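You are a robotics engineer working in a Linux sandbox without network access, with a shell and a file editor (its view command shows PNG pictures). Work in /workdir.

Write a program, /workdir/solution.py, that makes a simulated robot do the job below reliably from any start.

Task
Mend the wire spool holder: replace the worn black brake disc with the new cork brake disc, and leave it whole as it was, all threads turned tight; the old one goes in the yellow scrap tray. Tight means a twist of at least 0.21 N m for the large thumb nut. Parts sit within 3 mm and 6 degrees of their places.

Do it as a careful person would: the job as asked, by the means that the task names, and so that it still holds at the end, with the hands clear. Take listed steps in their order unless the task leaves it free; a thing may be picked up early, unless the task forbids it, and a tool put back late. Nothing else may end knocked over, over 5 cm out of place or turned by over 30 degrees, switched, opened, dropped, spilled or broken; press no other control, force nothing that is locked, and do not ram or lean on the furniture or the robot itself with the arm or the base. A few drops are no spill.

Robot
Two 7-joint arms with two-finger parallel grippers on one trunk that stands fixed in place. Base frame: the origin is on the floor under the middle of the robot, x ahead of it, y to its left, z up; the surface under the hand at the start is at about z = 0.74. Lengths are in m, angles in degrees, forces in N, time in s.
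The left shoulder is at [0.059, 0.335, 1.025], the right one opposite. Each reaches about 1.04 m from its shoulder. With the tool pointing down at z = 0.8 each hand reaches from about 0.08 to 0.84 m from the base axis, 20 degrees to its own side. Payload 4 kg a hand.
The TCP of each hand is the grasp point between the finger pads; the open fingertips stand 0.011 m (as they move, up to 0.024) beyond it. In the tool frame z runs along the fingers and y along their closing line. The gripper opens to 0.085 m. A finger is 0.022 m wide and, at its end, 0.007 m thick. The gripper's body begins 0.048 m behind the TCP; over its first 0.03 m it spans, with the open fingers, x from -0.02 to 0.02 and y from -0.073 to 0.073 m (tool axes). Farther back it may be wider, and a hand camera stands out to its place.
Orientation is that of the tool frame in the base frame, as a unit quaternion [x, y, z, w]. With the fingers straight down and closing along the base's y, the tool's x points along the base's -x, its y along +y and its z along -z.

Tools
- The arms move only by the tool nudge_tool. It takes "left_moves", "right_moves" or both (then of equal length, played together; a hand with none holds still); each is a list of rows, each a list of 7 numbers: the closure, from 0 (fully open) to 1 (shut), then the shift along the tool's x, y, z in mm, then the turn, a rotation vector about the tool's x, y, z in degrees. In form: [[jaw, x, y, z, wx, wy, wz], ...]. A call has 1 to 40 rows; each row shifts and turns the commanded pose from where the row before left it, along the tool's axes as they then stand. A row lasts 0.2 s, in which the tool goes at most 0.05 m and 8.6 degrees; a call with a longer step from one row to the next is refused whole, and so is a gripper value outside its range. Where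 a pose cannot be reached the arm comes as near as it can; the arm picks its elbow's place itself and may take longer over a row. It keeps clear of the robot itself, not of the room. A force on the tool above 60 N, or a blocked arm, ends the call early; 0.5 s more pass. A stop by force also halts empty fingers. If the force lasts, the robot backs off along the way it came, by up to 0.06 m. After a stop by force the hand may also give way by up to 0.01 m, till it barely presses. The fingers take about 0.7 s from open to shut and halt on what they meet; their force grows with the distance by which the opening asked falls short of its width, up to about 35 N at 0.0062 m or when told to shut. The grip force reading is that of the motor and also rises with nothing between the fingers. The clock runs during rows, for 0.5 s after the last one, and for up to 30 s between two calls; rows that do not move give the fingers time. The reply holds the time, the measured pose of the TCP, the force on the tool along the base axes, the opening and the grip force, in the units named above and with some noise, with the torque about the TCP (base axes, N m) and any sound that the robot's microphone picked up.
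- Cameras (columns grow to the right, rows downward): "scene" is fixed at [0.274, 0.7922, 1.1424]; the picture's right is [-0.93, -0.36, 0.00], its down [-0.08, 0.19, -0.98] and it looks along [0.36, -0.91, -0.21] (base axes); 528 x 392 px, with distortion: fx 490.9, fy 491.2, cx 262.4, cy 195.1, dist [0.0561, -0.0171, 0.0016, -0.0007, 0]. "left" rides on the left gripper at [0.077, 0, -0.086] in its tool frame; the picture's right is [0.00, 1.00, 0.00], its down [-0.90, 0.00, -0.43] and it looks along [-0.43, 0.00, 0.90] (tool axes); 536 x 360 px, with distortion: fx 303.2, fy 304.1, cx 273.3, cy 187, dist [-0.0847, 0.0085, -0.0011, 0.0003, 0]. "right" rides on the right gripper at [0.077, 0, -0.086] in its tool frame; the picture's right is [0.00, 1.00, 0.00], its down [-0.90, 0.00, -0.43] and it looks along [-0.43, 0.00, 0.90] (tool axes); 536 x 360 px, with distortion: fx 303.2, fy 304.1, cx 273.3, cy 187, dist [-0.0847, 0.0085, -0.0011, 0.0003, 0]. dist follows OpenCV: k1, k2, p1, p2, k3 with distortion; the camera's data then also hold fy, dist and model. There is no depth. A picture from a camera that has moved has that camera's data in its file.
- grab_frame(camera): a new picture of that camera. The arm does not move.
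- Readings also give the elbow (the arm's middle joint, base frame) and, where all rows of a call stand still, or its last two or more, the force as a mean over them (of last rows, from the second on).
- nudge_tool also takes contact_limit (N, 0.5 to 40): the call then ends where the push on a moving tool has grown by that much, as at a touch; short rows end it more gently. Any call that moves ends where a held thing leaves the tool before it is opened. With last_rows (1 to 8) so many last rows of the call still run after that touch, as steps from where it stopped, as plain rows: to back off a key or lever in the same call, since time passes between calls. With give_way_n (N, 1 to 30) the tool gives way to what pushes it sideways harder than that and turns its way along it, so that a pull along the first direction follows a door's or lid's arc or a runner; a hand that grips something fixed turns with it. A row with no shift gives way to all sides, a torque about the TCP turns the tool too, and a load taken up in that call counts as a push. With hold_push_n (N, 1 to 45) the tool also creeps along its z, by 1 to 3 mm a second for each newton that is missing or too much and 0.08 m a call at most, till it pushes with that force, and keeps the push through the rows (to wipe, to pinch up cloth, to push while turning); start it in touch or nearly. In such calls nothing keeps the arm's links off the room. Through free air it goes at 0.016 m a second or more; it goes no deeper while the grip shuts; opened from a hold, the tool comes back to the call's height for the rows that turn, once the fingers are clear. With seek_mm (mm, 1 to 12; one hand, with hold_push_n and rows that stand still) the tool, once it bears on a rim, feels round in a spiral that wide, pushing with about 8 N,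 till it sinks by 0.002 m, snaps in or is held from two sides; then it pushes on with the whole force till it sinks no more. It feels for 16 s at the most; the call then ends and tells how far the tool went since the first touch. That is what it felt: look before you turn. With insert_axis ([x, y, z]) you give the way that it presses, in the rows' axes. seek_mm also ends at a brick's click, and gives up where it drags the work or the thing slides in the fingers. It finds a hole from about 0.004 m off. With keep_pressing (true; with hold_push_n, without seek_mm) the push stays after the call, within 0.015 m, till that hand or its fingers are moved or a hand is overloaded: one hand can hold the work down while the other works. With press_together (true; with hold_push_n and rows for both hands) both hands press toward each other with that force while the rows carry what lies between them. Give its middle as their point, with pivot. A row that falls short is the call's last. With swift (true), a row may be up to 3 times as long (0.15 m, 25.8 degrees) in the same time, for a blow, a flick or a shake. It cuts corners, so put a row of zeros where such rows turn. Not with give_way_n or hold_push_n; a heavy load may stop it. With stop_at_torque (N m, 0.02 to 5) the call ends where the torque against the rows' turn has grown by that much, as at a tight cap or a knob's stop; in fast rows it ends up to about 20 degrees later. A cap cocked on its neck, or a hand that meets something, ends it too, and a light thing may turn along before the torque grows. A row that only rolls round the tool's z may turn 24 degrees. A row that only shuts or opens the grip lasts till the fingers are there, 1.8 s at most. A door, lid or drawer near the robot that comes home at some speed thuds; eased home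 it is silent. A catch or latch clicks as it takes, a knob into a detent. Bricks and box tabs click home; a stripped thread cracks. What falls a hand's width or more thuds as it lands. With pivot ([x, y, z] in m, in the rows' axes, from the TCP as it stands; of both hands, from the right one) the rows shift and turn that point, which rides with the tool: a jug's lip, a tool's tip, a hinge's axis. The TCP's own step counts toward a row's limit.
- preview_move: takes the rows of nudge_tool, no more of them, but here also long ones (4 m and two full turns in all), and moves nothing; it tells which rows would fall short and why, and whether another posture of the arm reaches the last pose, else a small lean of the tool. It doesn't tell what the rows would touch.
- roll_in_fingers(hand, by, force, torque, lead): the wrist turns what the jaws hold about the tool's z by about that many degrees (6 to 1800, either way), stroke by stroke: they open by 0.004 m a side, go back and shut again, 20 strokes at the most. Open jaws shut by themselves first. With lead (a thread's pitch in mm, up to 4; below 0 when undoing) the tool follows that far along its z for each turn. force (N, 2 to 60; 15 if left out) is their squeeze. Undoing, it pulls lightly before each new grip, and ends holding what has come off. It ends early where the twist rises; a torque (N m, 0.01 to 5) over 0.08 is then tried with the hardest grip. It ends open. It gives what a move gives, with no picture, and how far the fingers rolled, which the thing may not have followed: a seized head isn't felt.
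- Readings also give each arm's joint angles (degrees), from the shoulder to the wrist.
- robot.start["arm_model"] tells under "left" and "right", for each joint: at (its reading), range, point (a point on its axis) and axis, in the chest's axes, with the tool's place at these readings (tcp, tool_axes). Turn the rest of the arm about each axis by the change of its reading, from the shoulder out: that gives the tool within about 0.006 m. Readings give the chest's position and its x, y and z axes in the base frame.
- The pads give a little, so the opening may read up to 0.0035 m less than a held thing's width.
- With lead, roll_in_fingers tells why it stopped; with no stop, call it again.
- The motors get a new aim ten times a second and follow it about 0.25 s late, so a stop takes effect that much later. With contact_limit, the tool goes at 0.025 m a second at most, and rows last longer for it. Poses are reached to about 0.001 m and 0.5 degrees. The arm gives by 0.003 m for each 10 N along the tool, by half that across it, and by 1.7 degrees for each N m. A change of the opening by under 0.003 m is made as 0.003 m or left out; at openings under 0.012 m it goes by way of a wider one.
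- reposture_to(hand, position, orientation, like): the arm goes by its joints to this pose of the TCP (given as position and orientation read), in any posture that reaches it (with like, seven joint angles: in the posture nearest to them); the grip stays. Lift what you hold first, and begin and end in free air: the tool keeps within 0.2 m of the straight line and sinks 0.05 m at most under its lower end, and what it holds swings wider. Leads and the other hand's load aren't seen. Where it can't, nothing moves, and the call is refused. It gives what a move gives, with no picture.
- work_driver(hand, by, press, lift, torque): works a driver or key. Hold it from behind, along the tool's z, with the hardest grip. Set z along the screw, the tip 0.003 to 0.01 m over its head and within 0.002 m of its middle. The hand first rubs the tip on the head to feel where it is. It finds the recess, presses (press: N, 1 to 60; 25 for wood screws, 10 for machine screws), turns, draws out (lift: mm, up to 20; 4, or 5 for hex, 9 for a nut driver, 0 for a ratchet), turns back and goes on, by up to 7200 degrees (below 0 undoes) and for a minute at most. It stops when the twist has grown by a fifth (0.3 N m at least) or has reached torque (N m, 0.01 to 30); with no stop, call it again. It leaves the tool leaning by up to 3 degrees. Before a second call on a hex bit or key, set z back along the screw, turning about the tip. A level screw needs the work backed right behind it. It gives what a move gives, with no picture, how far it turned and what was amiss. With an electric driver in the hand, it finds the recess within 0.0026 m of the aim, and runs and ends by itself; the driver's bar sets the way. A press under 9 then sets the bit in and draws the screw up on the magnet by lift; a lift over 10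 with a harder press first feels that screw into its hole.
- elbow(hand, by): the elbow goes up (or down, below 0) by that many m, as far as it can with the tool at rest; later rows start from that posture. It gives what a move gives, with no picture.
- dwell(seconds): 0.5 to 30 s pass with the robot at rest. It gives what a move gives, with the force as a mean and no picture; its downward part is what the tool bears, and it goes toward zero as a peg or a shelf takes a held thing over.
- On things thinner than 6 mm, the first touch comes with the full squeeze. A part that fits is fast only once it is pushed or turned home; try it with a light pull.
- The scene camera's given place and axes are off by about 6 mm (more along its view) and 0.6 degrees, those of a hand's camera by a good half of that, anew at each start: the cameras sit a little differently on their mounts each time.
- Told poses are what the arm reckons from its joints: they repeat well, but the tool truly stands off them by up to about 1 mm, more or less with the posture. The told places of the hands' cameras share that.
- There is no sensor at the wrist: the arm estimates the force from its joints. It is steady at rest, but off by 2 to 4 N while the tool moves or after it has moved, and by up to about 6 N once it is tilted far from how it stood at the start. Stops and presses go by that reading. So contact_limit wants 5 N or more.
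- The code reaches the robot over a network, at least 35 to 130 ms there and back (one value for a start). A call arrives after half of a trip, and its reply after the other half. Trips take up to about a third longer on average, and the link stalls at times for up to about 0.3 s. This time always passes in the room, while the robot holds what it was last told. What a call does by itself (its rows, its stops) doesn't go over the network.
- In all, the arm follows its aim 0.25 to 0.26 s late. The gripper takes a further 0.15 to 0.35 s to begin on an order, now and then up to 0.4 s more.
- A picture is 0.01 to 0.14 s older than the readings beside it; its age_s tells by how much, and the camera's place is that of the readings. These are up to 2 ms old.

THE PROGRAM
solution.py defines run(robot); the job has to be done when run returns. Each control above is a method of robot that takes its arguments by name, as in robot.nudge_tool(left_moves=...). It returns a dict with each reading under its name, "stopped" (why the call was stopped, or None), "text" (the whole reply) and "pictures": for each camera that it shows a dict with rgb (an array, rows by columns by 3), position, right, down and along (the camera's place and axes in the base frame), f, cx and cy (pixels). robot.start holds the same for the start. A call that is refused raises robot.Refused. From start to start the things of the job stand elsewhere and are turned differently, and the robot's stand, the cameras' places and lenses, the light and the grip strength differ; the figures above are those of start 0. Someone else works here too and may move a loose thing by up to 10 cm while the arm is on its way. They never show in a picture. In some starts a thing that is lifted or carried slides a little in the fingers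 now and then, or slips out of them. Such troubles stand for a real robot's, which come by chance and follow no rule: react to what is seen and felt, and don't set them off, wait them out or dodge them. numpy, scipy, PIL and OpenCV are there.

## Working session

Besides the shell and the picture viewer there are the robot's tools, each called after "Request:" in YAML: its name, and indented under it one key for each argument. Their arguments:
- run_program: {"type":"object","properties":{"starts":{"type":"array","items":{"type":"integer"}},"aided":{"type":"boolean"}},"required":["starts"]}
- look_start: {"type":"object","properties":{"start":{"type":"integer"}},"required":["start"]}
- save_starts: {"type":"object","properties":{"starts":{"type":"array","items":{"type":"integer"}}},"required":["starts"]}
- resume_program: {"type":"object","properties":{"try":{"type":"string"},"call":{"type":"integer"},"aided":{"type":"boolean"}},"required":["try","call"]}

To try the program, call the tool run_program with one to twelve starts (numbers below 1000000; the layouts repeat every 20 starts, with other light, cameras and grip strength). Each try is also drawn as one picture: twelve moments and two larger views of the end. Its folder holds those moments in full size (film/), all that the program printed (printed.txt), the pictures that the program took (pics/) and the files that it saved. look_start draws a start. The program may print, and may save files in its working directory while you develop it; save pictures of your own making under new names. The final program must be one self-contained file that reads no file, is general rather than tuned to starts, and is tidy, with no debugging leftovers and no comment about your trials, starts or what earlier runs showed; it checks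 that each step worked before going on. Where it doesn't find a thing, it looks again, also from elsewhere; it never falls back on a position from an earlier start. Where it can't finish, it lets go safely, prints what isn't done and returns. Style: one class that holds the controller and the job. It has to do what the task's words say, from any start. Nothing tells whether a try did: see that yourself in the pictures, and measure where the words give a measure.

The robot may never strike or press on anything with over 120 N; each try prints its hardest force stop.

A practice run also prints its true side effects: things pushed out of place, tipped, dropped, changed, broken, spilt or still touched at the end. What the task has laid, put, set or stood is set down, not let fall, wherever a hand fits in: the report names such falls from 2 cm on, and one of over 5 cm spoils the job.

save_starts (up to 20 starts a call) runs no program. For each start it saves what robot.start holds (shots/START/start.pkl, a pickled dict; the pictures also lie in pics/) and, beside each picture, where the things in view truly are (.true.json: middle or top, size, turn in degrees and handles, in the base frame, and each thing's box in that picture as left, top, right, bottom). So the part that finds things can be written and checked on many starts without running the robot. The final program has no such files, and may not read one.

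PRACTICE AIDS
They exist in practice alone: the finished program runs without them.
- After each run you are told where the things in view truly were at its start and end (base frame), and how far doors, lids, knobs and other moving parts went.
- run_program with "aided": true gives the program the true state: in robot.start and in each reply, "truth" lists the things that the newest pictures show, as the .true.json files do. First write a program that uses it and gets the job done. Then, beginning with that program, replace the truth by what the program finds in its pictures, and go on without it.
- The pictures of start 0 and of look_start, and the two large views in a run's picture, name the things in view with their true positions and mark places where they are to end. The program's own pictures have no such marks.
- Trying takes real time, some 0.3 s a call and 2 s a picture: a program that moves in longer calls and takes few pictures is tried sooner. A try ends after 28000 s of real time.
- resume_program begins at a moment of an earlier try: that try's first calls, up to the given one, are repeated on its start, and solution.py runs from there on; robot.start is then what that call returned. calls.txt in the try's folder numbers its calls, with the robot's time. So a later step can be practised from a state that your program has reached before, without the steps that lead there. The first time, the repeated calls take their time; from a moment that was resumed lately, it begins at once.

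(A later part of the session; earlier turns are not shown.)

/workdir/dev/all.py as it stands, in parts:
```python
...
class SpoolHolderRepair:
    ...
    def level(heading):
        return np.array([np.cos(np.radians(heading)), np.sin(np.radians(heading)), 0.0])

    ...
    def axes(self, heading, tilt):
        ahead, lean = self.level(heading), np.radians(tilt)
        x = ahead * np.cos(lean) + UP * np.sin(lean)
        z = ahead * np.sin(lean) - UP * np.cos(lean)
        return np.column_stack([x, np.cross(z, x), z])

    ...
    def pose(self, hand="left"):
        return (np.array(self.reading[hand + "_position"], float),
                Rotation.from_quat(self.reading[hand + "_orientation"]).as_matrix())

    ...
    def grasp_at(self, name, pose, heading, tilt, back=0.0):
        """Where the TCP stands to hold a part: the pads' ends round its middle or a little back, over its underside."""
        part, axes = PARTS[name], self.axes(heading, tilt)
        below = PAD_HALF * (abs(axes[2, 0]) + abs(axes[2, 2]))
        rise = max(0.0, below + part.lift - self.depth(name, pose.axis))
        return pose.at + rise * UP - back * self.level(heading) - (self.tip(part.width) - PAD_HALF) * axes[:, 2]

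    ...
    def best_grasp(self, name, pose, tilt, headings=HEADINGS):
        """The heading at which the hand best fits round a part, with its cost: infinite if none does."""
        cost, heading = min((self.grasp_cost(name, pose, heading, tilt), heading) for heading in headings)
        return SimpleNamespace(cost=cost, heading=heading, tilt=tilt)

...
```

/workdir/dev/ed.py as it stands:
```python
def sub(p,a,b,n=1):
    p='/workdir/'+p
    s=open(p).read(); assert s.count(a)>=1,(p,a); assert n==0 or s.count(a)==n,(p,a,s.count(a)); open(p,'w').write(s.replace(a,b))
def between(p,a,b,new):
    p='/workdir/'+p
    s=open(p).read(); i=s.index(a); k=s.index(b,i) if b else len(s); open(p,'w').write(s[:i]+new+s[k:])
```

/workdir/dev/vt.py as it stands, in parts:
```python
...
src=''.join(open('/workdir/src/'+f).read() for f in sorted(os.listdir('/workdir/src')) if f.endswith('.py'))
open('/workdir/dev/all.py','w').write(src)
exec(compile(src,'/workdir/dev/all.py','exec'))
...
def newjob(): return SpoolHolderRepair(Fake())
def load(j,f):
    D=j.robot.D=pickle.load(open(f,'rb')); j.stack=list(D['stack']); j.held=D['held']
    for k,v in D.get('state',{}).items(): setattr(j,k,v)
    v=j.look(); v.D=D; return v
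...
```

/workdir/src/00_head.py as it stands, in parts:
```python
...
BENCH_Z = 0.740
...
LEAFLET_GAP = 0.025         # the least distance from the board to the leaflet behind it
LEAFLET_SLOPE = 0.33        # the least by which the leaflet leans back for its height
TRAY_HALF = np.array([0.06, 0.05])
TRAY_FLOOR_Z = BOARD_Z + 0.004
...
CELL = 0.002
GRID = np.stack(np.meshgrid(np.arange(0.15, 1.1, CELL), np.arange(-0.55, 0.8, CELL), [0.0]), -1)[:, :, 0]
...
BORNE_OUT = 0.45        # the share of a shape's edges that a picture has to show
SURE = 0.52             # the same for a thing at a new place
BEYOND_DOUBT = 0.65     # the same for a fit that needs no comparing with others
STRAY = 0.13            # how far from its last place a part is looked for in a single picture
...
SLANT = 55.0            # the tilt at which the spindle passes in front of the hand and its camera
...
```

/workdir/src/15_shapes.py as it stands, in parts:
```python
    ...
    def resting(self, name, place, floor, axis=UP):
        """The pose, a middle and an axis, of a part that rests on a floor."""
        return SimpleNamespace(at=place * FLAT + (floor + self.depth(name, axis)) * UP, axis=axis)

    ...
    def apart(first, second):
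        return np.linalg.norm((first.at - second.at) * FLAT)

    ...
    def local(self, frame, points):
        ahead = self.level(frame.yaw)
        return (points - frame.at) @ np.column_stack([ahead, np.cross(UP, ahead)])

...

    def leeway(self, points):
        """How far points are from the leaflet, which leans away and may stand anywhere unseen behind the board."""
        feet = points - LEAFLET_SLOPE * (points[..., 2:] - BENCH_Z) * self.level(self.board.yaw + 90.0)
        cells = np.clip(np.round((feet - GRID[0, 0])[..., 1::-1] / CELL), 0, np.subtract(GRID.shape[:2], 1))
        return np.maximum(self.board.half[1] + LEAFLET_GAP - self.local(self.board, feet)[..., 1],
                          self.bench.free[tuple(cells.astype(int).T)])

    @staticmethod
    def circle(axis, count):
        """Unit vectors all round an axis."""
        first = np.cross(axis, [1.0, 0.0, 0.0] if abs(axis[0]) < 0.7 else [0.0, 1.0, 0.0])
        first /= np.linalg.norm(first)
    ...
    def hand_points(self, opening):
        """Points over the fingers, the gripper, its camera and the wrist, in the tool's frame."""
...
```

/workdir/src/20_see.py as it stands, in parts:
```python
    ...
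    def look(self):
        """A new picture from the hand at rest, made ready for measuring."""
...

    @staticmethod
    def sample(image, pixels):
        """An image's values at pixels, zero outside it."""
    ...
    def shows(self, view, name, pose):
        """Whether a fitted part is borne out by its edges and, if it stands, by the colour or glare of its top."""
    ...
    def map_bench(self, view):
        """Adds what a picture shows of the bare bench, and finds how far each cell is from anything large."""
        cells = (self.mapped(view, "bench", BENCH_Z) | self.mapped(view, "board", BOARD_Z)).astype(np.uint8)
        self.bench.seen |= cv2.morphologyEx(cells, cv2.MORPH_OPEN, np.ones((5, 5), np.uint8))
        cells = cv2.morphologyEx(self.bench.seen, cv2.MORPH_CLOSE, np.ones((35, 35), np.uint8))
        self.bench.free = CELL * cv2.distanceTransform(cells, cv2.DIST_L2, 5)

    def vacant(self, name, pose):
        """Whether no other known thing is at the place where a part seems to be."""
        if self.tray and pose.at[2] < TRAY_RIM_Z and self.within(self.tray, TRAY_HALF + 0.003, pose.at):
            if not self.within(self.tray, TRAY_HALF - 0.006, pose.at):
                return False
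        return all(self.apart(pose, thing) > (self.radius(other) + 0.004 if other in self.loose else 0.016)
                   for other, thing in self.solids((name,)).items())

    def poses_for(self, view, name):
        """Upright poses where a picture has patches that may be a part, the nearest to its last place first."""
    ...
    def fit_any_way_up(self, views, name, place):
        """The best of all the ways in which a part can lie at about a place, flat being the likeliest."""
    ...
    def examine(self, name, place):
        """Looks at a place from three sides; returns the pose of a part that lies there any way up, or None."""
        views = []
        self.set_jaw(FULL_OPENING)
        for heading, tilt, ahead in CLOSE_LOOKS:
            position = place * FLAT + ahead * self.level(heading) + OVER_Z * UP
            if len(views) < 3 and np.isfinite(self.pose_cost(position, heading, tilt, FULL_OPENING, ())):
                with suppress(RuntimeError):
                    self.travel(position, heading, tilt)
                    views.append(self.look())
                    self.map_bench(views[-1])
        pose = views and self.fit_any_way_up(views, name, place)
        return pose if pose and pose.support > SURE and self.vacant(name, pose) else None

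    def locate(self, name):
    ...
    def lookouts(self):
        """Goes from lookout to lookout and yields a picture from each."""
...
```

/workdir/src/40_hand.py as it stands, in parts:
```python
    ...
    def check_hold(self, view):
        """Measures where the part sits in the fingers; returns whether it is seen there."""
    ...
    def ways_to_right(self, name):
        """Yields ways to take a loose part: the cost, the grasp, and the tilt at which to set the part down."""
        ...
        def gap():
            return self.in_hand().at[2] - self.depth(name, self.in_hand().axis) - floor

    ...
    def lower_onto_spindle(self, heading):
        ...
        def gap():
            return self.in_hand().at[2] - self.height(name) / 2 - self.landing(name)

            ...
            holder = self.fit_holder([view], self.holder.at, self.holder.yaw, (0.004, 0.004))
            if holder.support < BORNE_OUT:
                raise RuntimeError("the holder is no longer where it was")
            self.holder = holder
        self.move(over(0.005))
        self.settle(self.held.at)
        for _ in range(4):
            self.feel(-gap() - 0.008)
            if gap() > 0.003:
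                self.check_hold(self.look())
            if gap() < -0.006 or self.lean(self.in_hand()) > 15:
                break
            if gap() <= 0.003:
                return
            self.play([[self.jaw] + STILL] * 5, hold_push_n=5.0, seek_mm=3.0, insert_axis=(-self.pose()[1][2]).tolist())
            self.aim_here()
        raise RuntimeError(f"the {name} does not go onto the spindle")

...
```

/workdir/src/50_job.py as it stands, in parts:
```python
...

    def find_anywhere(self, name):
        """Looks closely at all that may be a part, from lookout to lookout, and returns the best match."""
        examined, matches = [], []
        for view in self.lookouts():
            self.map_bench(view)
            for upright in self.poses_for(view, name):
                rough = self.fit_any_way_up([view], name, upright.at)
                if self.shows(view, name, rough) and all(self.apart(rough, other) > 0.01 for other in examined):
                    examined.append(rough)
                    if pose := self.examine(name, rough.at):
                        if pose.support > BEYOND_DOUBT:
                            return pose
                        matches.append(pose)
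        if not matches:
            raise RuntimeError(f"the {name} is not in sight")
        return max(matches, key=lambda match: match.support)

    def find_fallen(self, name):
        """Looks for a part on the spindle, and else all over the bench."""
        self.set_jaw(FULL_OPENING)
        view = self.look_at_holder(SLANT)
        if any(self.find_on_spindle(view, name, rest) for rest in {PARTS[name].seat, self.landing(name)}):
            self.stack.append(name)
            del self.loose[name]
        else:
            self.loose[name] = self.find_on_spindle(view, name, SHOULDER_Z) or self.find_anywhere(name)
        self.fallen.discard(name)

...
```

```bash
cd /workdir; cp dev/final_v4.py solution.py; L=runs/041_start40/log.txt; grep -nE "!|SLIDE|stopped in|force" $L | grep -vE "contact|touch" | cut -c1-260 | head -70
```

```text
106:  167.6 #81     ! lift_off the nut slipped out of the fingers
107:  167.6 #81    ! undo_nut the nut slipped out of the fingers
183:  250.2 #126    SLIDE ('spring', False) [ 0.     -0.0015  0.0087]
245:  294.0 #162     ! hover the spring slipped out of the fingers
246:  294.0 #162    ! set_down the spring slipped out of the fingers
247:  294.0 #162   ! park the spring slipped out of the fingers
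481:  656.4 #329    SLIDE ('collar', False) [ 0.     -0.0005  0.0048]
570:  730.8 #384    SLIDE ('spool', False) [-0.      0.001   0.0116]
661:  821.1 #441    SLIDE ('plate', False) [-0.      0.0004  0.0038]
752:  913.0 #498    SLIDE ('worn disc', False) [-0.0003 -0.0015  0.004 ]
836:  994.7 #552     SLIDE ('cork disc', True) [-0.0001  0.0006  0.0035]
887: 1045.5 #588     SLIDE ('plate', True) [ 0.     -0.001   0.0035]
928: 1087.3 #614     SLIDE ('spool', True) [-0.      0.0017  0.0107]
935: 1090.6 #616      . nudge_tool 6 [0.5579, 0.2753, 0.9216] F [-0.8, 1.0, 0.5] w 0.042 J [-26, 47, -7, 86, -46, 77, 134] stopped in row 4 (left hand): the held thing left the tool; the commanded pose is now the measured one
936: 1090.6 #616     ! travel the spool slipped out of the fingers
937: 1090.6 #616    ! lower_onto_spindle the spool slipped out of the fingers
938: 1090.6 #616   ! put_on the spool slipped out of the fingers
1066: 1230.1 #701     SLIDE ('collar', True) [-0.0001  0.0008  0.0043]
1114: 1271.3 #734     SLIDE ('spring', True) [ 0.     -0.0004  0.008 ]
1131: 1288.0 #745    ! lower_onto_spindle the spring does not go onto the spindle
1132: 1288.0 #745   ! put_on the spring does not go onto the spindle
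1202: 1344.7 #787      . nudge_tool 6 [0.6536, 0.1318, 0.8675] F [0.1, 1.5, 0.7] w 0.0 J [-7, 58, -3, 72, -57, 70, 126] stopped in row 4 (left hand): the held thing left the tool; the commanded pose is now the measured one
1203: 1344.7 #787     ! travel the spring slipped out of the fingers
1204: 1344.7 #787    ! lower_onto_spindle the spring slipped out of the fingers
1205: 1344.7 #787   ! put_on the spring slipped out of the fingers
1411: 1664.7 #933       . nudge_tool 18 [0.655, 0.7406, 0.8138] F [-1.1, -0.3, -3.4] w 0.0313 J [-48, 60, 6, 91, 67, -50, -32] stopped in row 18 (left hand): the force on the tool passed its limit at 83 N (the readings are from after the stop); the commanded p
1412: 1664.7 #933      ! travel the arm did not get where it was sent
1413: 1664.7 #933     ! take the arm did not get where it was sent
1414: 1664.7 #933    ! rearrange the arm did not get where it was sent
1415: 1664.7 #933   ! pick the arm did not get where it was sent
1452: 1713.3 #950      ! travel the arm did not get where it was sent
1453: 1713.3 #950     ! take the arm did not get where it was sent
1454: 1713.3 #950    ! rearrange the arm did not get where it was sent
1455: 1713.3 #950   ! pick the arm did not get where it was sent
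1492: 1754.3 #967      ! travel the arm did not get where it was sent
1493: 1754.3 #967     ! take the arm did not get where it was sent
1494: 1754.3 #967    ! rearrange the arm did not get where it was sent
1495: 1754.3 #967   ! pick the arm did not get where it was sent
1531: 1792.4 #983      ! travel the arm did not get where it was sent
1532: 1792.4 #983     ! take the arm did not get where it was sent
1533: 1792.4 #983    ! rearrange the arm did not get where it was sent
1534: 1792.4 #983   ! pick the arm did not get where it was sent
1571: 1827.5 #1000     ! travel the arm did not get where it was sent
1572: 1827.5 #1000    ! take the arm did not get where it was sent
1573: 1827.5 #1000   ! rearrange the arm did not get where it was sent
1574: 1827.5 #1000  ! pick the arm did not get where it was sent
1611: 1867.5 #1017     ! travel the arm did not get where it was sent
1612: 1867.5 #1017    ! take the arm did not get where it was sent
1613: 1867.5 #1017   ! rearrange the arm did not get where it was sent
1614: 1867.5 #1017  ! pick the arm did not get where it was sent
1651: 1907.5 #1034     ! travel the arm did not get where it was sent
1652: 1907.5 #1034    ! take the arm did not get where it was sent
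1653: 1907.5 #1034   ! rearrange the arm did not get where it was sent
1654: 1907.5 #1034  ! pick the arm did not get where it was sent
1690: 1945.8 #1050     ! travel the arm did not get where it was sent
1691: 1945.8 #1050    ! take the arm did not get where it was sent
1692: 1945.8 #1050   ! rearrange the arm did not get where it was sent
1693: 1945.8 #1050  ! pick the arm did not get where it was sent
```

View /workdir/runs/041_start40/film.png

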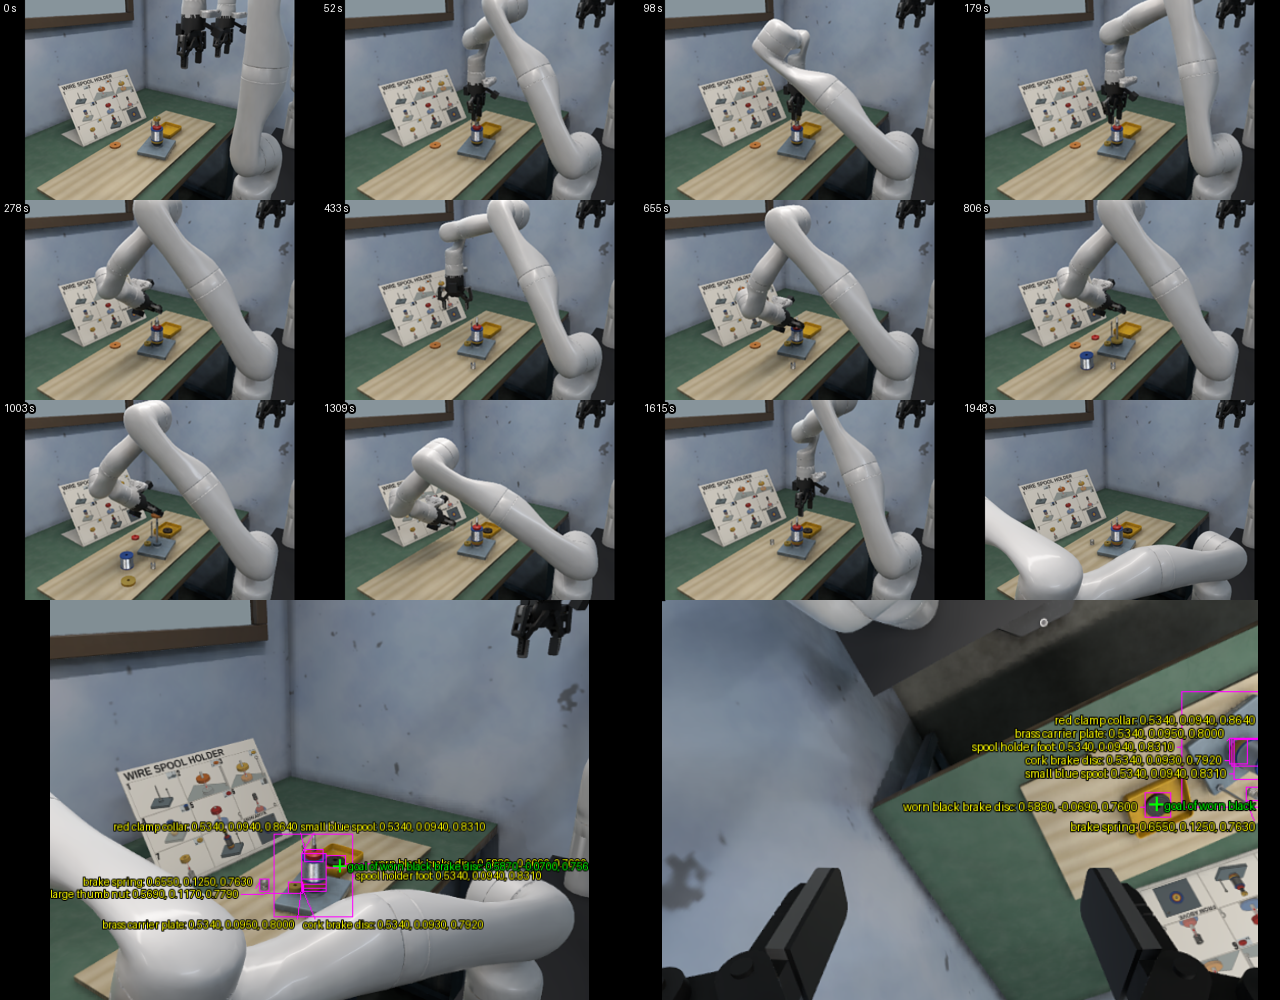

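```bash
cd /workdir; L=runs/041_start40/log.txt; sed -n '1114,1412p' $L | grep -vE " \. (elbow|repost)|travel|fit_holder|heading_for|go_home" | grep -vE "\. nudge_tool [0-9]+ \[.*\] $" | cut -c1-215; echo ======; sed -n '225,481p' $L | grep -E "fit_any|examine|take |park|!|find_part spring|check_hold" | cut -c1-200
```

```text
 1271.3 #734     SLIDE ('spring', True) [ 0.     -0.0004  0.008 ]
 1272.8 #735    < take True  cpu 0.5
 1272.8 #735   > put_on
 1272.8 #735    > lower_onto_spindle -90
 1277.0 #739     LOOK 129 h -90 t 55
 1277.0 #739     < check_hold True ERR [ -0.9  -0.3 -11.8] tilt 3 cpu 2.9
 1288.0 #745     . nudge_tool 11 contact_limit=7.0 [0.5333, 0.1064, 0.9162] F [-1.5, 1.1, -0.2] w 0.0183 J [-17, 44, -20, 100, -53, 55, 130] 
 1288.0 #745    ! lower_onto_spindle the spring does not go onto the spindle
 1288.0 #745   ! put_on the spring does not go onto the spindle
 1288.0 #745   > recover
 1288.0 #745    > lift_off
 1291.1 #746     . nudge_tool 12 contact_limit=12.0 [0.5332, 0.1074, 0.9744] F [-0.8, 1.6, 0.3] w 0.0183 J [-17, 38, -20, 97, -51, 60, 122] 
 1292.2 #748     LOOK 130 h -90 t 55
 1292.2 #748     < check_hold True ERR [-0.5  1.6 -1.2] tilt 3 cpu 0.1
 1293.3 #749    . nudge_tool 1 contact_limit=20.0 [0.5332, 0.1074, 0.9746] F [-0.8, 1.6, 0.3] w 0.0183 J [-17, 38, -20, 97, -51, 60, 122] 
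 1301.3 #755    LOOK 131 h -180 t 0
 1301.3 #755    < find_holder <at=[0.5327 0.0954 0.    ] yaw=-75.33 support=0.6682>  cpu 1.3
 1301.3 #755    < find_tray <at=[ 0.583 -0.065  0.   ] yaw=-90 half=[0.058 0.048] area=2444> ERR [  -4.    5. -756.] tilt None cpu 0.0
 1301.3 #755    < find_part nut <at=[0.5671 0.1183 0.779 ] axis=[0. 0. 1.] support=0.8333> ERR [-1.9  1.3  0. ] tilt 0 cpu 0.1
 1301.3 #755    < find_part worn disc <at=[ 0.5861 -0.0679  0.76  ] axis=[0. 0. 1.] support=0.9189> ERR [-1.9  1.1  0. ] tilt 0 cpu 0.1
 1301.3 #755    > park
 1301.3 #755     < free_spot (<at=[0.654 0.122 0.763] axis=[0. 0. 1.]>,-90)  cpu 0.2
 1301.3 #755     > set_down [0.654 0.122 0.763] 0.752 -90 55
 1301.3 #755      > hover [0.654 0.122 0.763] 0.752 -90 55
 1311.1 #760       LOOK 132 h -90 t 55
 1311.1 #760       < check_hold True ERR [-1.3  1.7 -1.4] tilt 3 cpu 0.1
 1314.7 #761      . nudge_tool 13 contact_limit=7.0 [0.6551, 0.1306, 0.7935] F [-0.2, 3.0, 0.4] w 0.0183 J [-16, 68, -23, 71, -40, 58, 123] stopped in row 13 (left hand): the force on the tool changed by as much as 
 1318.1 #765      LOOK 133 h -90 t 55
 1318.1 #765      < find_part spring <at=[0.6541 0.1214 0.763 ] axis=[0. 0. 1.] support=0.8641> ERR [-0.9  1.4  0. ] tilt 0 cpu 0.1
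 1318.1 #765    > look_at_holder 55
 1325.5 #771     LOOK 134 h -90 t 55
 1325.5 #771     < spindle_tip [0.533  0.0954 0.    ]  cpu 0.0
 1325.5 #771    < look_at_holder view ERR [  -1.     1.4 -831. ] tilt 0 cpu 0.5
 1325.5 #771   > pick spring
 1325.5 #771    > take spring -90 55
 1332.0 #776     LOOK 135 h -90 t 55
 1332.0 #776     < find_part spring <at=[0.6539 0.1216 0.763 ] axis=[0. 0. 1.] support=0.7843> ERR [-1.1  1.6  0. ] tilt 0 cpu 0.1
 1333.4 #778     LOOK 136 h -90 t 55
 1333.4 #778     < find_part spring <at=[0.6539 0.1216 0.763 ] axis=[0. 0. 1.] support=0.8137> ERR [-1.1  1.6  0. ] tilt 0 cpu 0.1
 1337.4 #780     . nudge_tool 11 contact_limit=7.0 [0.6547, 0.1314, 0.7773] F [0.3, 1.5, 1.2] w 0.0304 J [-7, 67, -3, 71, -60, 67, 134] 
 1341.6 #785     LOOK 137 h -90 t 55
 1341.6 #785     < find_part spring <at=[0.6539 0.1215 0.763 ] axis=[0. 0. 1.] support=0.8119> ERR [-1.1  1.5  0. ] tilt 0 cpu 0.1
 1343.3 #786    < take True  cpu 0.5
 1343.3 #786   > put_on
 1343.3 #786    > lower_onto_spindle -90
 1344.7 #787      . nudge_tool 6 [0.6536, 0.1318, 0.8675] F [0.1, 1.5, 0.7] w 0.0 J [-7, 58, -3, 72, -57, 70, 126] stopped in row 4 (left hand): the held thing left the tool; the commanded pose is now the measured o
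 1344.7 #787    ! lower_onto_spindle the spring slipped out of the fingers
 1344.7 #787   ! put_on the spring slipped out of the fingers
 1344.7 #787   > recover
 1350.2 #789    . nudge_tool 17 contact_limit=20.0 [0.6538, 0.1318, 0.951] F [0.4, 1.4, -0.8] w 0.0447 J [-7, 51, -3, 70, -55, 76, 118] 
 1360.5 #796    LOOK 138 h -180 t 0
 1360.5 #796    < find_holder <at=[0.5329 0.0954 0.    ] yaw=-75.38 support=0.6667>  cpu 1.2
 1360.5 #796    < find_tray <at=[ 0.582 -0.065  0.   ] yaw=-90 half=[0.058 0.047] area=2452> ERR [  -5.    5. -756.] tilt None cpu 0.0
 1360.5 #796    < find_part nut <at=[0.5672 0.1184 0.779 ] axis=[0. 0. 1.] support=0.8485> ERR [-1.8  1.4  0. ] tilt 0 cpu 0.1
 1360.5 #796    < find_part worn disc <at=[ 0.5862 -0.068   0.76  ] axis=[0. 0. 1.] support=0.9279> ERR [-1.8  1.   0. ] tilt 0 cpu 0.1
 1360.5 #796   > find_fallen spring
 1360.5 #796    > look_at_holder 55
 1370.9 #801     LOOK 139 h -70 t 55
 1370.9 #801     < spindle_tip [0.5329 0.0952 0.    ]  cpu 0.0
 1370.9 #801    < look_at_holder view ERR [  -1.1    1.2 -831. ] tilt 0 cpu 0.4
 1370.9 #801    < find_on_spindle spring None  cpu 0.1
 1370.9 #801    < find_on_spindle spring None  cpu 0.1
 1370.9 #801    > find_anywhere spring
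 1382.9 #809     LOOK 140 h -180 t 0
 1382.9 #809     < fit_any_way_up spring <at=[0.6487 0.1267 0.7659] axis=[ 0.2814 -0.2609  0.9234] support=0.8462>  cpu 1.4
 1382.9 #809     > examine spring [0.6487 0.1267 0.7659]
 1389.8 #814      LOOK 141 h -170 t 0
 1399.2 #818      LOOK 142 h 50 t 0
 1405.9 #821      LOOK 143 h -115 t 0
 1405.9 #821      < fit_any_way_up spring <at=[0.6539 0.1246 0.763 ] axis=[0. 0. 1.] support=0.5442>  cpu 4.1
 1405.9 #821     < examine <at=[0.6539 0.1246 0.763 ] axis=[0. 0. 1.] support=0.5442> ERR [-1.1 -0.4  0. ] tilt 0 cpu 4.5
 1405.9 #821     < fit_any_way_up spring <at=[0.641  0.0282 0.7615] axis=[-0.6381 -0.7699 -0.0008] support=0.686>  cpu 1.4
 1405.9 #821     > examine spring [0.641  0.0282 0.7615]
 1416.2 #825      LOOK 144 h -170 t 0
 1419.8 #828      LOOK 145 h -115 t 0
 1427.3 #832      LOOK 146 h 10 t 35
 1427.3 #832      < fit_any_way_up spring <at=[0.6241 0.0471 0.7609] axis=[-0.9963 -0.0855 -0.0009] support=0.3941>  cpu 4.1
 1438.8 #835     LOOK 147 h -180 t 0
 1438.8 #835     < fit_any_way_up spring <at=[0.6534 0.1233 0.763 ] axis=[0. 0. 1.] support=0.8085>  cpu 1.4
 1443.2 #838     LOOK 148 h -150 t -10
 1443.2 #838     < fit_any_way_up spring <at=[0.654 0.124 0.763] axis=[0. 0. 1.] support=0.8791>  cpu 1.5
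 1443.2 #838     < fit_any_way_up spring <at=[0.6338 0.085  0.7656] axis=[ 0.2995 -0.2114  0.9304] support=0.6875>  cpu 1.4
 1443.2 #838     > examine spring [0.6338 0.085  0.7656]
 1452.4 #843      LOOK 149 h -170 t 0
 1461.8 #847      LOOK 150 h 50 t 0
 1468.3 #850      LOOK 151 h -115 t 0
 1468.3 #850      < fit_any_way_up spring <at=[0.6183 0.0928 0.7615] axis=[-0.908  -0.4189 -0.0007] support=0.2023>  cpu 4.0
 1468.3 #850     < fit_any_way_up spring <at=[0.5764 0.1759 0.783 ] axis=[0. 0. 1.] support=0.4043>  cpu 1.2
 1468.3 #850     < fit_any_way_up spring <at=[0.583  0.1901 0.7616] axis=[ 0.8399 -0.5428 -0.0007] support=0.7018>  cpu 1.2
 1468.3 #850     > examine spring [0.583  0.1901 0.7616]
 1479.7 #854      LOOK 152 h -170 t 0
 1484.8 #857      LOOK 153 h -60 t 0
 1491.1 #861      LOOK 154 h 50 t 0
 1491.1 #861      < fit_any_way_up spring <at=[0.5666 0.1736 0.7608] axis=[-0.9988 -0.0482 -0.0006] support=0.2945>  cpu 4.0
 1502.5 #864     LOOK 155 h -150 t 0
 1502.5 #864     < fit_any_way_up spring <at=[0.6496 0.129  0.7656] axis=[ 0.149  -0.2472  0.9574] support=0.8525>  cpu 1.4
 1502.5 #864     < fit_any_way_up spring <at=[0.567  0.1277 0.7815] axis=[-0.8377 -0.5462  0.0002] support=0.6901>  cpu 1.3
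 1502.5 #864     > examine spring [0.567  0.1277 0.7815]
 1512.2 #869      LOOK 156 h -170 t 0
 1517.3 #872      LOOK 157 h -60 t 0
 1524.2 #876      LOOK 158 h 50 t 0
 1524.2 #876      < fit_any_way_up spring <at=[0.573  0.1118 0.7819] axis=[-0.995   0.0994  0.0009] support=0.4727>  cpu 3.9
 1524.2 #876     < fit_any_way_up spring <at=[0.6761 0.7814 0.7498] axis=[-0.9884 -0.1521  0.001 ] support=0.5524>  cpu 1.3
 1524.2 #876     > examine spring [0.6761 0.7814 0.7498]
 1535.3 #879      LOOK 159 h 10 t 35
 1535.3 #879      < fit_any_way_up spring <at=[0.6656 0.7785 0.7495] axis=[-0.9999 -0.0095 -0.0062] support=0.5824>  cpu 1.4
 1535.3 #879     < examine <at=[0.6656 0.7785 0.7495] axis=[-0.9999 -0.0095 -0.0062] support=0.5824> ERR [ 10.6 653.5 -13.5] tilt 0 cpu 1.6
 1535.3 #879     < fit_any_way_up spring <at=[0.8454 0.8068 0.7498] axis=[ 0.6637 -0.748  -0.0015] support=0.5604>  cpu 1.4
 1535.3 #879     > examine spring [0.8454 0.8068 0.7498]
 1543.1 #882     LOOK 160 h -90 t 25
 1543.1 #882     < fit_any_way_up spring <at=[0.6506 0.1288 0.7655] axis=[ 0.2881 -0.1643  0.9434] support=0.6374>  cpu 1.4
 1543.1 #882     < fit_any_way_up spring <at=[0.5289 0.0362 0.7815] axis=[-0.9979  0.0646 -0.0003] support=0.3733>  cpu 0.6
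 1548.3 #885     LOOK 161 h -90 t 10
 1548.3 #885     < fit_any_way_up spring <at=[0.6526 0.124  0.763 ] axis=[0. 0. 1.] support=0.6569>  cpu 1.4
 1548.3 #885     < fit_any_way_up spring <at=[0.5744 0.1239 0.7815] axis=[ 0.9573 -0.2889 -0.0013] support=0.6707>  cpu 1.4
 1548.3 #885     < fit_any_way_up spring <at=[0.2789 0.0537 0.7494] axis=[-0.0957 -0.9954  0.0001] support=0.6087>  cpu 1.4
 1548.3 #885     > examine spring [0.2789 0.0537 0.7494]
 1561.0 #890      LOOK 162 h -170 t 0
 1566.2 #893      LOOK 163 h -60 t 0
 1571.2 #896      LOOK 164 h 50 t 0
 1571.2 #896      < fit_any_way_up spring <at=[0.2621 0.0693 0.7496] axis=[ 0.565  -0.8251  0.0008] support=0.2491>  cpu 3.9
 1571.2 #896     < fit_any_way_up spring <at=[0.2443 0.0563 0.7495] axis=[-0.0809 -0.9967  0.0002] support=0.6264>  cpu 1.4
 1571.2 #896     > examine spring [0.2443 0.0563 0.7495]
 1584.7 #899      LOOK 165 h -170 t 0
 1589.8 #902      LOOK 166 h -60 t 0
 1594.8 #905      LOOK 167 h 50 t 0
 1594.8 #905      < fit_any_way_up spring <at=[0.2339 0.0673 0.7496] axis=[ 0.6096 -0.7927  0.0007] support=0.2308>  cpu 4.1
 1603.1 #908     LOOK 168 h 0 t 35
 1603.1 #908     < fit_any_way_up spring <at=[0.6545 0.1287 0.763 ] axis=[0. 0. 1.] support=0.6731>  cpu 1.4
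 1603.1 #908     < fit_any_way_up spring <at=[0.5544 0.0967 0.7815] axis=[-0.5244 -0.8515 -0.0005] support=0.7525>  cpu 1.3
 1603.1 #908     > examine spring [0.5544 0.0967 0.7815]
 1616.1 #913      LOOK 169 h -170 t 0
 1621.2 #916      LOOK 170 h -60 t 0
 1627.6 #920      LOOK 171 h 50 t 0
 1627.6 #920      < fit_any_way_up spring <at=[0.5716 0.1108 0.7819] axis=[ 0.5149 -0.8573  0.0032] support=0.3736>  cpu 3.5
 1627.6 #920     < fit_any_way_up spring <at=[0.5426 0.1171 0.7815] axis=[-0.9989 -0.0471 -0.0004] support=0.6466>  cpu 1.3
 1627.6 #920     > examine spring [0.5426 0.1171 0.7815]
 1642.4 #924      LOOK 172 h -170 t 0
 1647.4 #927      LOOK 173 h -60 t 0
 1654.7 #931      LOOK 174 h 50 t 0
 1654.7 #931      < fit_any_way_up spring <at=[0.5441 0.1168 0.7815] axis=[ 0.4823 -0.876   0.0004] support=0.3965>  cpu 3.3
 1654.7 #931    < find_anywhere <at=[0.6656 0.7785 0.7495] axis=[-0.9999 -0.0095 -0.0062] support=0.5824>  cpu 67.3
 1654.7 #931   > pick spring
 1654.7 #931    > rearrange spring
 1654.7 #931     > take spring 0.5457 65 0
 1664.7 #933       . nudge_tool 18 [0.655, 0.7406, 0.8138] F [-1.1, -0.3, -3.4] w 0.0313 J [-48, 60, 6, 91, 67, -50, -32] stopped in row 18 (left hand): the force on the tool passed its limit at 83 N (the readings a
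======
  288.4 #158     < check_hold True ERR [-1.2  1.4  0.5] tilt 0 cpu 0.1
  288.4 #158   > park
  294.0 #162     ! hover the spring slipped out of the fingers
  294.0 #162    ! set_down the spring slipped out of the fingers
  294.0 #162   ! park the spring slipped out of the fingers
  331.4 #184     < fit_any_way_up spring <at=[0.4631 0.2157 0.763 ] axis=[0. 0. 1.] support=0.6765>  cpu 1.2
  331.4 #184     > examine spring [0.4631 0.2157 0.763 ]
  350.8 #196      < fit_any_way_up spring <at=[0.465  0.2164 0.763 ] axis=[0. 0. 1.] support=0.6351>  cpu 3.5
  350.8 #196     < examine <at=[0.465  0.2164 0.763 ] axis=[0. 0. 1.] support=0.6351> ERR [0.  0.4 0. ] tilt 0 cpu 3.8
  350.8 #196     < fit_any_way_up spring <at=[0.6415 0.0285 0.7614] axis=[-0.588  -0.8089 -0.0012] support=0.6552>  cpu 1.1
  350.8 #196     > examine spring [0.6415 0.0285 0.7614]
  375.5 #207      < fit_any_way_up spring <at=[0.6245 0.0444 0.7611] axis=[-0.9998 -0.0183 -0.0016] support=0.3407>  cpu 3.4
  386.1 #210     < fit_any_way_up spring <at=[0.4635 0.2164 0.7615] axis=[-0.4597 -0.8881 -0.0013] support=0.663>  cpu 1.2
  386.1 #210     < fit_any_way_up spring <at=[0.6472 0.1197 0.7615] axis=[ 0.1407 -0.9901  0.0004] support=0.7541>  cpu 1.1
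  386.1 #210     > examine spring [0.6472 0.1197 0.7615]
  411.1 #222      < fit_any_way_up spring <at=[0.6472 0.1197 0.763 ] axis=[0. 0. 1.] support=0>  cpu 4.0
  418.6 #225     < fit_any_way_up spring <at=[0.4648 0.2143 0.763 ] axis=[0. 0. 1.] support=0.7143>  cpu 1.5
  418.6 #225     < fit_any_way_up spring <at=[0.5768 0.1749 0.7815] axis=[-0.5181 -0.8553 -0.0001] support=0.3043>  cpu 1.3
  418.6 #225     < fit_any_way_up spring <at=[0.5835 0.1889 0.7615] axis=[ 0.8424 -0.5388 -0.0002] support=0.7143>  cpu 1.3
  418.6 #225     > examine spring [0.5835 0.1889 0.7615]
  439.2 #236      < fit_any_way_up spring <at=[0.5737 0.1714 0.7606] axis=[ 0.3095 -0.9509 -0.0012] support=0.3686>  cpu 4.2
  439.2 #236     < fit_any_way_up spring <at=[0.6351 0.0851 0.7655] axis=[ 0.2939 -0.1948  0.9358] support=0.6914>  cpu 1.4
  439.2 #236     > examine spring [0.6351 0.0851 0.7655]
  470.2 #247      < fit_any_way_up spring <at=[0.6202 0.0791 0.7614] axis=[-0.9537  0.3009  0.001 ] support=0.1934>  cpu 4.0
  479.1 #250     < fit_any_way_up spring <at=[0.5667 0.1279 0.7815] axis=[-0.8389 -0.5442  0.0014] support=0.716>  cpu 1.4
  479.1 #250     > examine spring [0.5667 0.1279 0.7815]
  499.7 #262      < fit_any_way_up spring <at=[0.5696 0.1212 0.7807] axis=[-0.5177 -0.8556  0.0003] support=0.4049>  cpu 3.8
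  499.7 #262     < fit_any_way_up spring <at=[0.6784 0.7812 0.7546] axis=[-0.4315  0.1856  0.8828] support=0.5111>  cpu 1.2
  499.7 #262     > examine spring [0.6784 0.7812 0.7546]
  510.4 #265      < fit_any_way_up spring <at=[0.6649 0.7859 0.7495] axis=[-1.      0.0016 -0.0062] support=0.6044>  cpu 1.4
  510.4 #265     < examine <at=[0.6649 0.7859 0.7495] axis=[-1.      0.0016 -0.0062] support=0.6044> ERR [199.9 569.9 -13.5] tilt 0 cpu 1.6
  510.4 #265     < fit_any_way_up spring <at=[0.8466 0.8102 0.7537] axis=[-0.2144 -0.2419  0.9463] support=0.5532>  cpu 1.3
  510.4 #265     > examine spring [0.8466 0.8102 0.7537]
  518.2 #268     < fit_any_way_up spring <at=[0.4659 0.2183 0.763 ] axis=[0. 0. 1.] support=0.6931>  cpu 1.5
  518.2 #268     < fit_any_way_up spring <at=[0.5439 0.1093 0.7815] axis=[-0.9243 -0.3817 -0.0002] support=0.7128>  cpu 1.3
  518.2 #268     > examine spring [0.5439 0.1093 0.7815]
  540.3 #280      < fit_any_way_up spring <at=[0.5451 0.108  0.781 ] axis=[-0.9275 -0.3738  0.0002] support=0.2535>  cpu 2.7
  540.3 #280     < fit_any_way_up spring <at=[0.5288 0.0421 0.783 ] axis=[0. 0. 1.] support=0>  cpu 0.3
  540.3 #280     < fit_any_way_up spring <at=[0.6095 0.0294 0.7616] axis=[-0.9837 -0.1798 -0.0014] support=0.6667>  cpu 1.5
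  540.3 #280     > examine spring [0.6095 0.0294 0.7616]
  570.0 #291      < fit_any_way_up spring <at=[0.6045 0.0456 0.765 ] axis=[-0.2487 -0.1501  0.9569] support=0.4246>  cpu 4.3
  570.0 #291     < fit_any_way_up spring <at=[0.2276 0.1425 0.7499] axis=[ 0.1613 -0.9869  0.0017] support=0.4022>  cpu 1.4
  579.0 #294     < fit_any_way_up spring <at=[0.4664 0.2182 0.7616] axis=[ 0.0085 -1.      0.0002] support=0.7692>  cpu 1.5
  579.0 #294     < fit_any_way_up spring <at=[0.5691 0.1108 0.7816] axis=[ 0.8739 -0.4861 -0.002 ] support=0.5443>  cpu 1.4
  579.0 #294     > examine spring [0.5691 0.1108 0.7816]
  601.7 #306      < fit_any_way_up spring <at=[0.5732 0.113  0.781 ] axis=[-0.9989  0.0458  0.0005] support=0.4589>  cpu 3.6
  601.7 #306     < fit_any_way_up spring <at=[0.5746 0.1238 0.7815] axis=[ 0.9584 -0.2854 -0.0015] support=0.6829>  cpu 1.4
  610.5 #309     < fit_any_way_up spring <at=[0.5546 0.0965 0.7815] axis=[-0.5097 -0.8603 -0.0006] support=0.6473>  cpu 1.3
  610.5 #309     > examine spring [0.5546 0.0965 0.7815]
  634.2 #321      < fit_any_way_up spring <at=[0.5629 0.11   0.7826] axis=[ 0.1745 -0.9847 -0.0003] support=0.3138>  cpu 3.6
  634.2 #321     < fit_any_way_up spring <at=[0.5754 0.1155 0.7816] axis=[ 0.2949 -0.9555 -0.0006] support=0.6905>  cpu 1.5
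```

```bash
cd /workdir; cat > /tmp/e9.py <<'E'
import sys; sys.path.insert(0,'/workdir/dev')
from ed import *
between('src/50_job.py','    def find_anywhere(self, name):','    def find_fallen(self, name):','''    def find_anywhere(self, name):
        """Looks closely at all that may be a part, from lookout to lookout, until it is found."""
        examined = []
        for view in self.lookouts():
            self.map_bench(view)
            for upright in self.poses_for(view, name):
                rough = self.fit_any_way_up([view], name, upright.at)
                if self.shows(view, name, rough) and all(self.apart(rough, other) > 0.01 for other in examined):
                    examined.append(rough)
                    if pose := self.examine(name, rough.at):
                        return pose
        raise RuntimeError(f"the {name} is not in sight")

''')
sub('src/20_see.py','''        return pose if pose and pose.support > SURE and self.vacant(name, pose) else None
''','''        enough = SURE if len(views) > 1 else BEYOND_DOUBT
        return pose if pose and pose.support > enough and self.vacant(name, pose) else None
''')
sub('src/00_head.py','SURE = 0.52 ','SURE = 0.50 ')
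sub('src/00_head.py','# the same for a fit that needs no comparing with others','# the same for a fit that needs no second picture or try')
sub('src/00_head.py','''TRAY_HALF = ''','''END_GAP = 0.05              # how far past the board's ends the bench is taken for clear
END_SLOPE = 1.5             # how much farther that reaches for the height over the bench
TRAY_HALF = ''')
between('src/15_shapes.py','    def leeway(self, points):','    @staticmethod\n    def circle','''    def leeway(self, points):
        """How far points are from the leaflet and other things, which may stand wherever the bench was not seen."""
        heights = points[..., 2] - BENCH_Z
        feet = points - LEAFLET_SLOPE * heights[..., None] * self.level(self.board.yaw + 90.0)
        along, across = self.local(self.board, feet).T
        presumed = np.minimum(self.board.half[0] + END_GAP + END_SLOPE * heights - np.abs(along),
                              self.board.half[1] + LEAFLET_GAP - across)
        cells = np.clip(np.round((feet - GRID[0, 0])[..., 1::-1] / CELL), 0, np.subtract(GRID.shape[:2], 1))
        return np.maximum(presumed, self.bench.free[tuple(cells.astype(int).T)])

''')
sub('src/40_hand.py','''            if gap() > 0.003:
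                self.check_hold(self.look())
''','''            if not -0.006 <= gap() <= 0.003:
                self.check_hold(self.look())
''')
E
python /tmp/e9.py; awk 'length>120 {print FILENAME": "FNR}' src/*.py
cat > /tmp/t.py <<'E'
exec(open('/workdir/dev/vt.py').read())
np.set_printoptions(precision=3)
# measured board against the truth, and how the new limit bears on the cork disc's and the tray's grasps
seen=set()
for d in sorted(glob.glob('/workdir/runs/0[234]*_start*'))[::-1]:
    s=int(d.split('start')[1])%20; fs=[f for f in sorted(glob.glob(d+'/p*.pkl')) if 'survey' not in f and 'search' not in f]
    if s in seen or not fs or int(fs[0].split('/p')[-1][:3])>16: continue
    D=pickle.load(open(fs[0],'rb'))
    if not D.get('state') or 'cork disc' not in D['state'].get('loose',{}): continue
    seen.add(s); j=newjob(); load(j,fs[0]); j.stack=[]
    c=j.loose['cork disc']; g=j.best_grasp('cork disc',c,SLANT)
    P=j.grasp_at('cork disc',c,g.heading,SLANT)+j.hand_points(0.062)@j.axes(g.heading,SLANT).T
    END_GAP=5; g0=j.best_grasp('cork disc',c,SLANT); END_GAP=0.05
    print(s,j.board.at[:2],j.board.half,'cork',c.at[:2],g.heading,round(g.cost,2),'was',g0.heading,round(g0.cost,2),'leeway %.3f'%j.leeway(P).min(),'tray end %.3f'%(j.board.half[0]-abs(j.local(j.board,j.tray.at)[0])))
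j=newjob()
for f in sorted(glob.glob('/workdir/runs/041_start40/p*_find_anywhere.pkl'))[-7:]:
    v=load(j,f); j.bench.free=j.bench.free.astype(np.float32); j.map_bench(v); print(f[-24:],[p.at[:2] for p in j.poses_for(v,'spring') if p.at[1]>0.5])
print('ways', min(c for c,_,_ in (j.loose.update(spring=j.resting('spring',np.array([.6656,.7785,0]),BENCH_Z,np.array([1.,0,0]))) or j.ways_to_right('spring'))))
E
python /tmp/t.py
```

```text
17 [0.444 0.184] [0.42  0.161] cork [0.432 0.4  ] -90.0 0.0 was -90.0 0.0 leeway 0.157 tray end 0.236
15 [0.678 0.066] [0.418 0.161] cork [0.779 0.101] -70.0 0.69 was -70.0 0.69 leeway 0.054 tray end 0.232
0 [0.581 0.123] [0.419 0.161] cork [0.706 0.181] -80.0 0.12 was -80.0 0.12 leeway 0.019 tray end 0.232
3 [0.545 0.06 ] [0.421 0.161] cork [0.432 0.205] -90.0 0.0 was -90.0 0.0 leeway 0.247 tray end 0.237
1 [0.512 0.081] [0.419 0.161] cork [0.455 0.331] -90.0 0.0 was -90.0 0.0 leeway 0.168 tray end 0.234
13 [0.639 0.127] [0.42  0.162] cork [0.61  0.371] -80.0 0.07 was -80.0 0.07 leeway 0.166 tray end 0.233
12 [0.561 0.18 ] [0.42  0.161] cork [0.563 0.391] -90.0 0.02 was -90.0 0.02 leeway 0.137 tray end 0.234
6 [0.597 0.068] [0.419 0.161] cork [0.548 0.239] -90.0 0.0 was -90.0 0.0 leeway 0.194 tray end 0.233
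5 [0.46  0.113] [0.42  0.161] cork [0.478 0.301] -90.0 0.0 was -90.0 0.0 leeway 0.138 tray end 0.234
11 [0.655 0.008] [0.418 0.162] cork [0.731 0.145] -70.0 0.16 was -70.0 0.16 leeway 0.077 tray end 0.232
2 [0.585 0.07 ] [0.419 0.161] cork [0.522 0.155] -60.0 0.9 was -60.0 0.9 leeway 0.223 tray end 0.229
7 [0.619 0.204] [0.419 0.162] cork [0.529 0.283] -90.0 0.0 was -90.0 0.0 leeway 0.221 tray end 0.232
18 [0.559 0.108] [0.42  0.162] cork [0.492 0.321] -90.0 0.0 was -90.0 0.0 leeway 0.208 tray end 0.234
9 [0.478 0.071] [0.419 0.161] cork [0.418 0.318] -90.0 0.0 was -90.0 0.0 leeway 0.169 tray end 0.232
4 [0.584 0.034] [0.419 0.162] cork [0.633 0.251] -90.0 0.03 was -90.0 0.03 leeway 0.087 tray end 0.233
0/p140_find_anywhere.pkl []
0/p147_find_anywhere.pkl []
0/p148_find_anywhere.pkl []
0/p155_find_anywhere.pkl [array([0.839, 0.805])]
0/p160_find_anywhere.pkl []
0/p161_find_anywhere.pkl []
0/p168_find_anywhere.pkl []
ways inf
```

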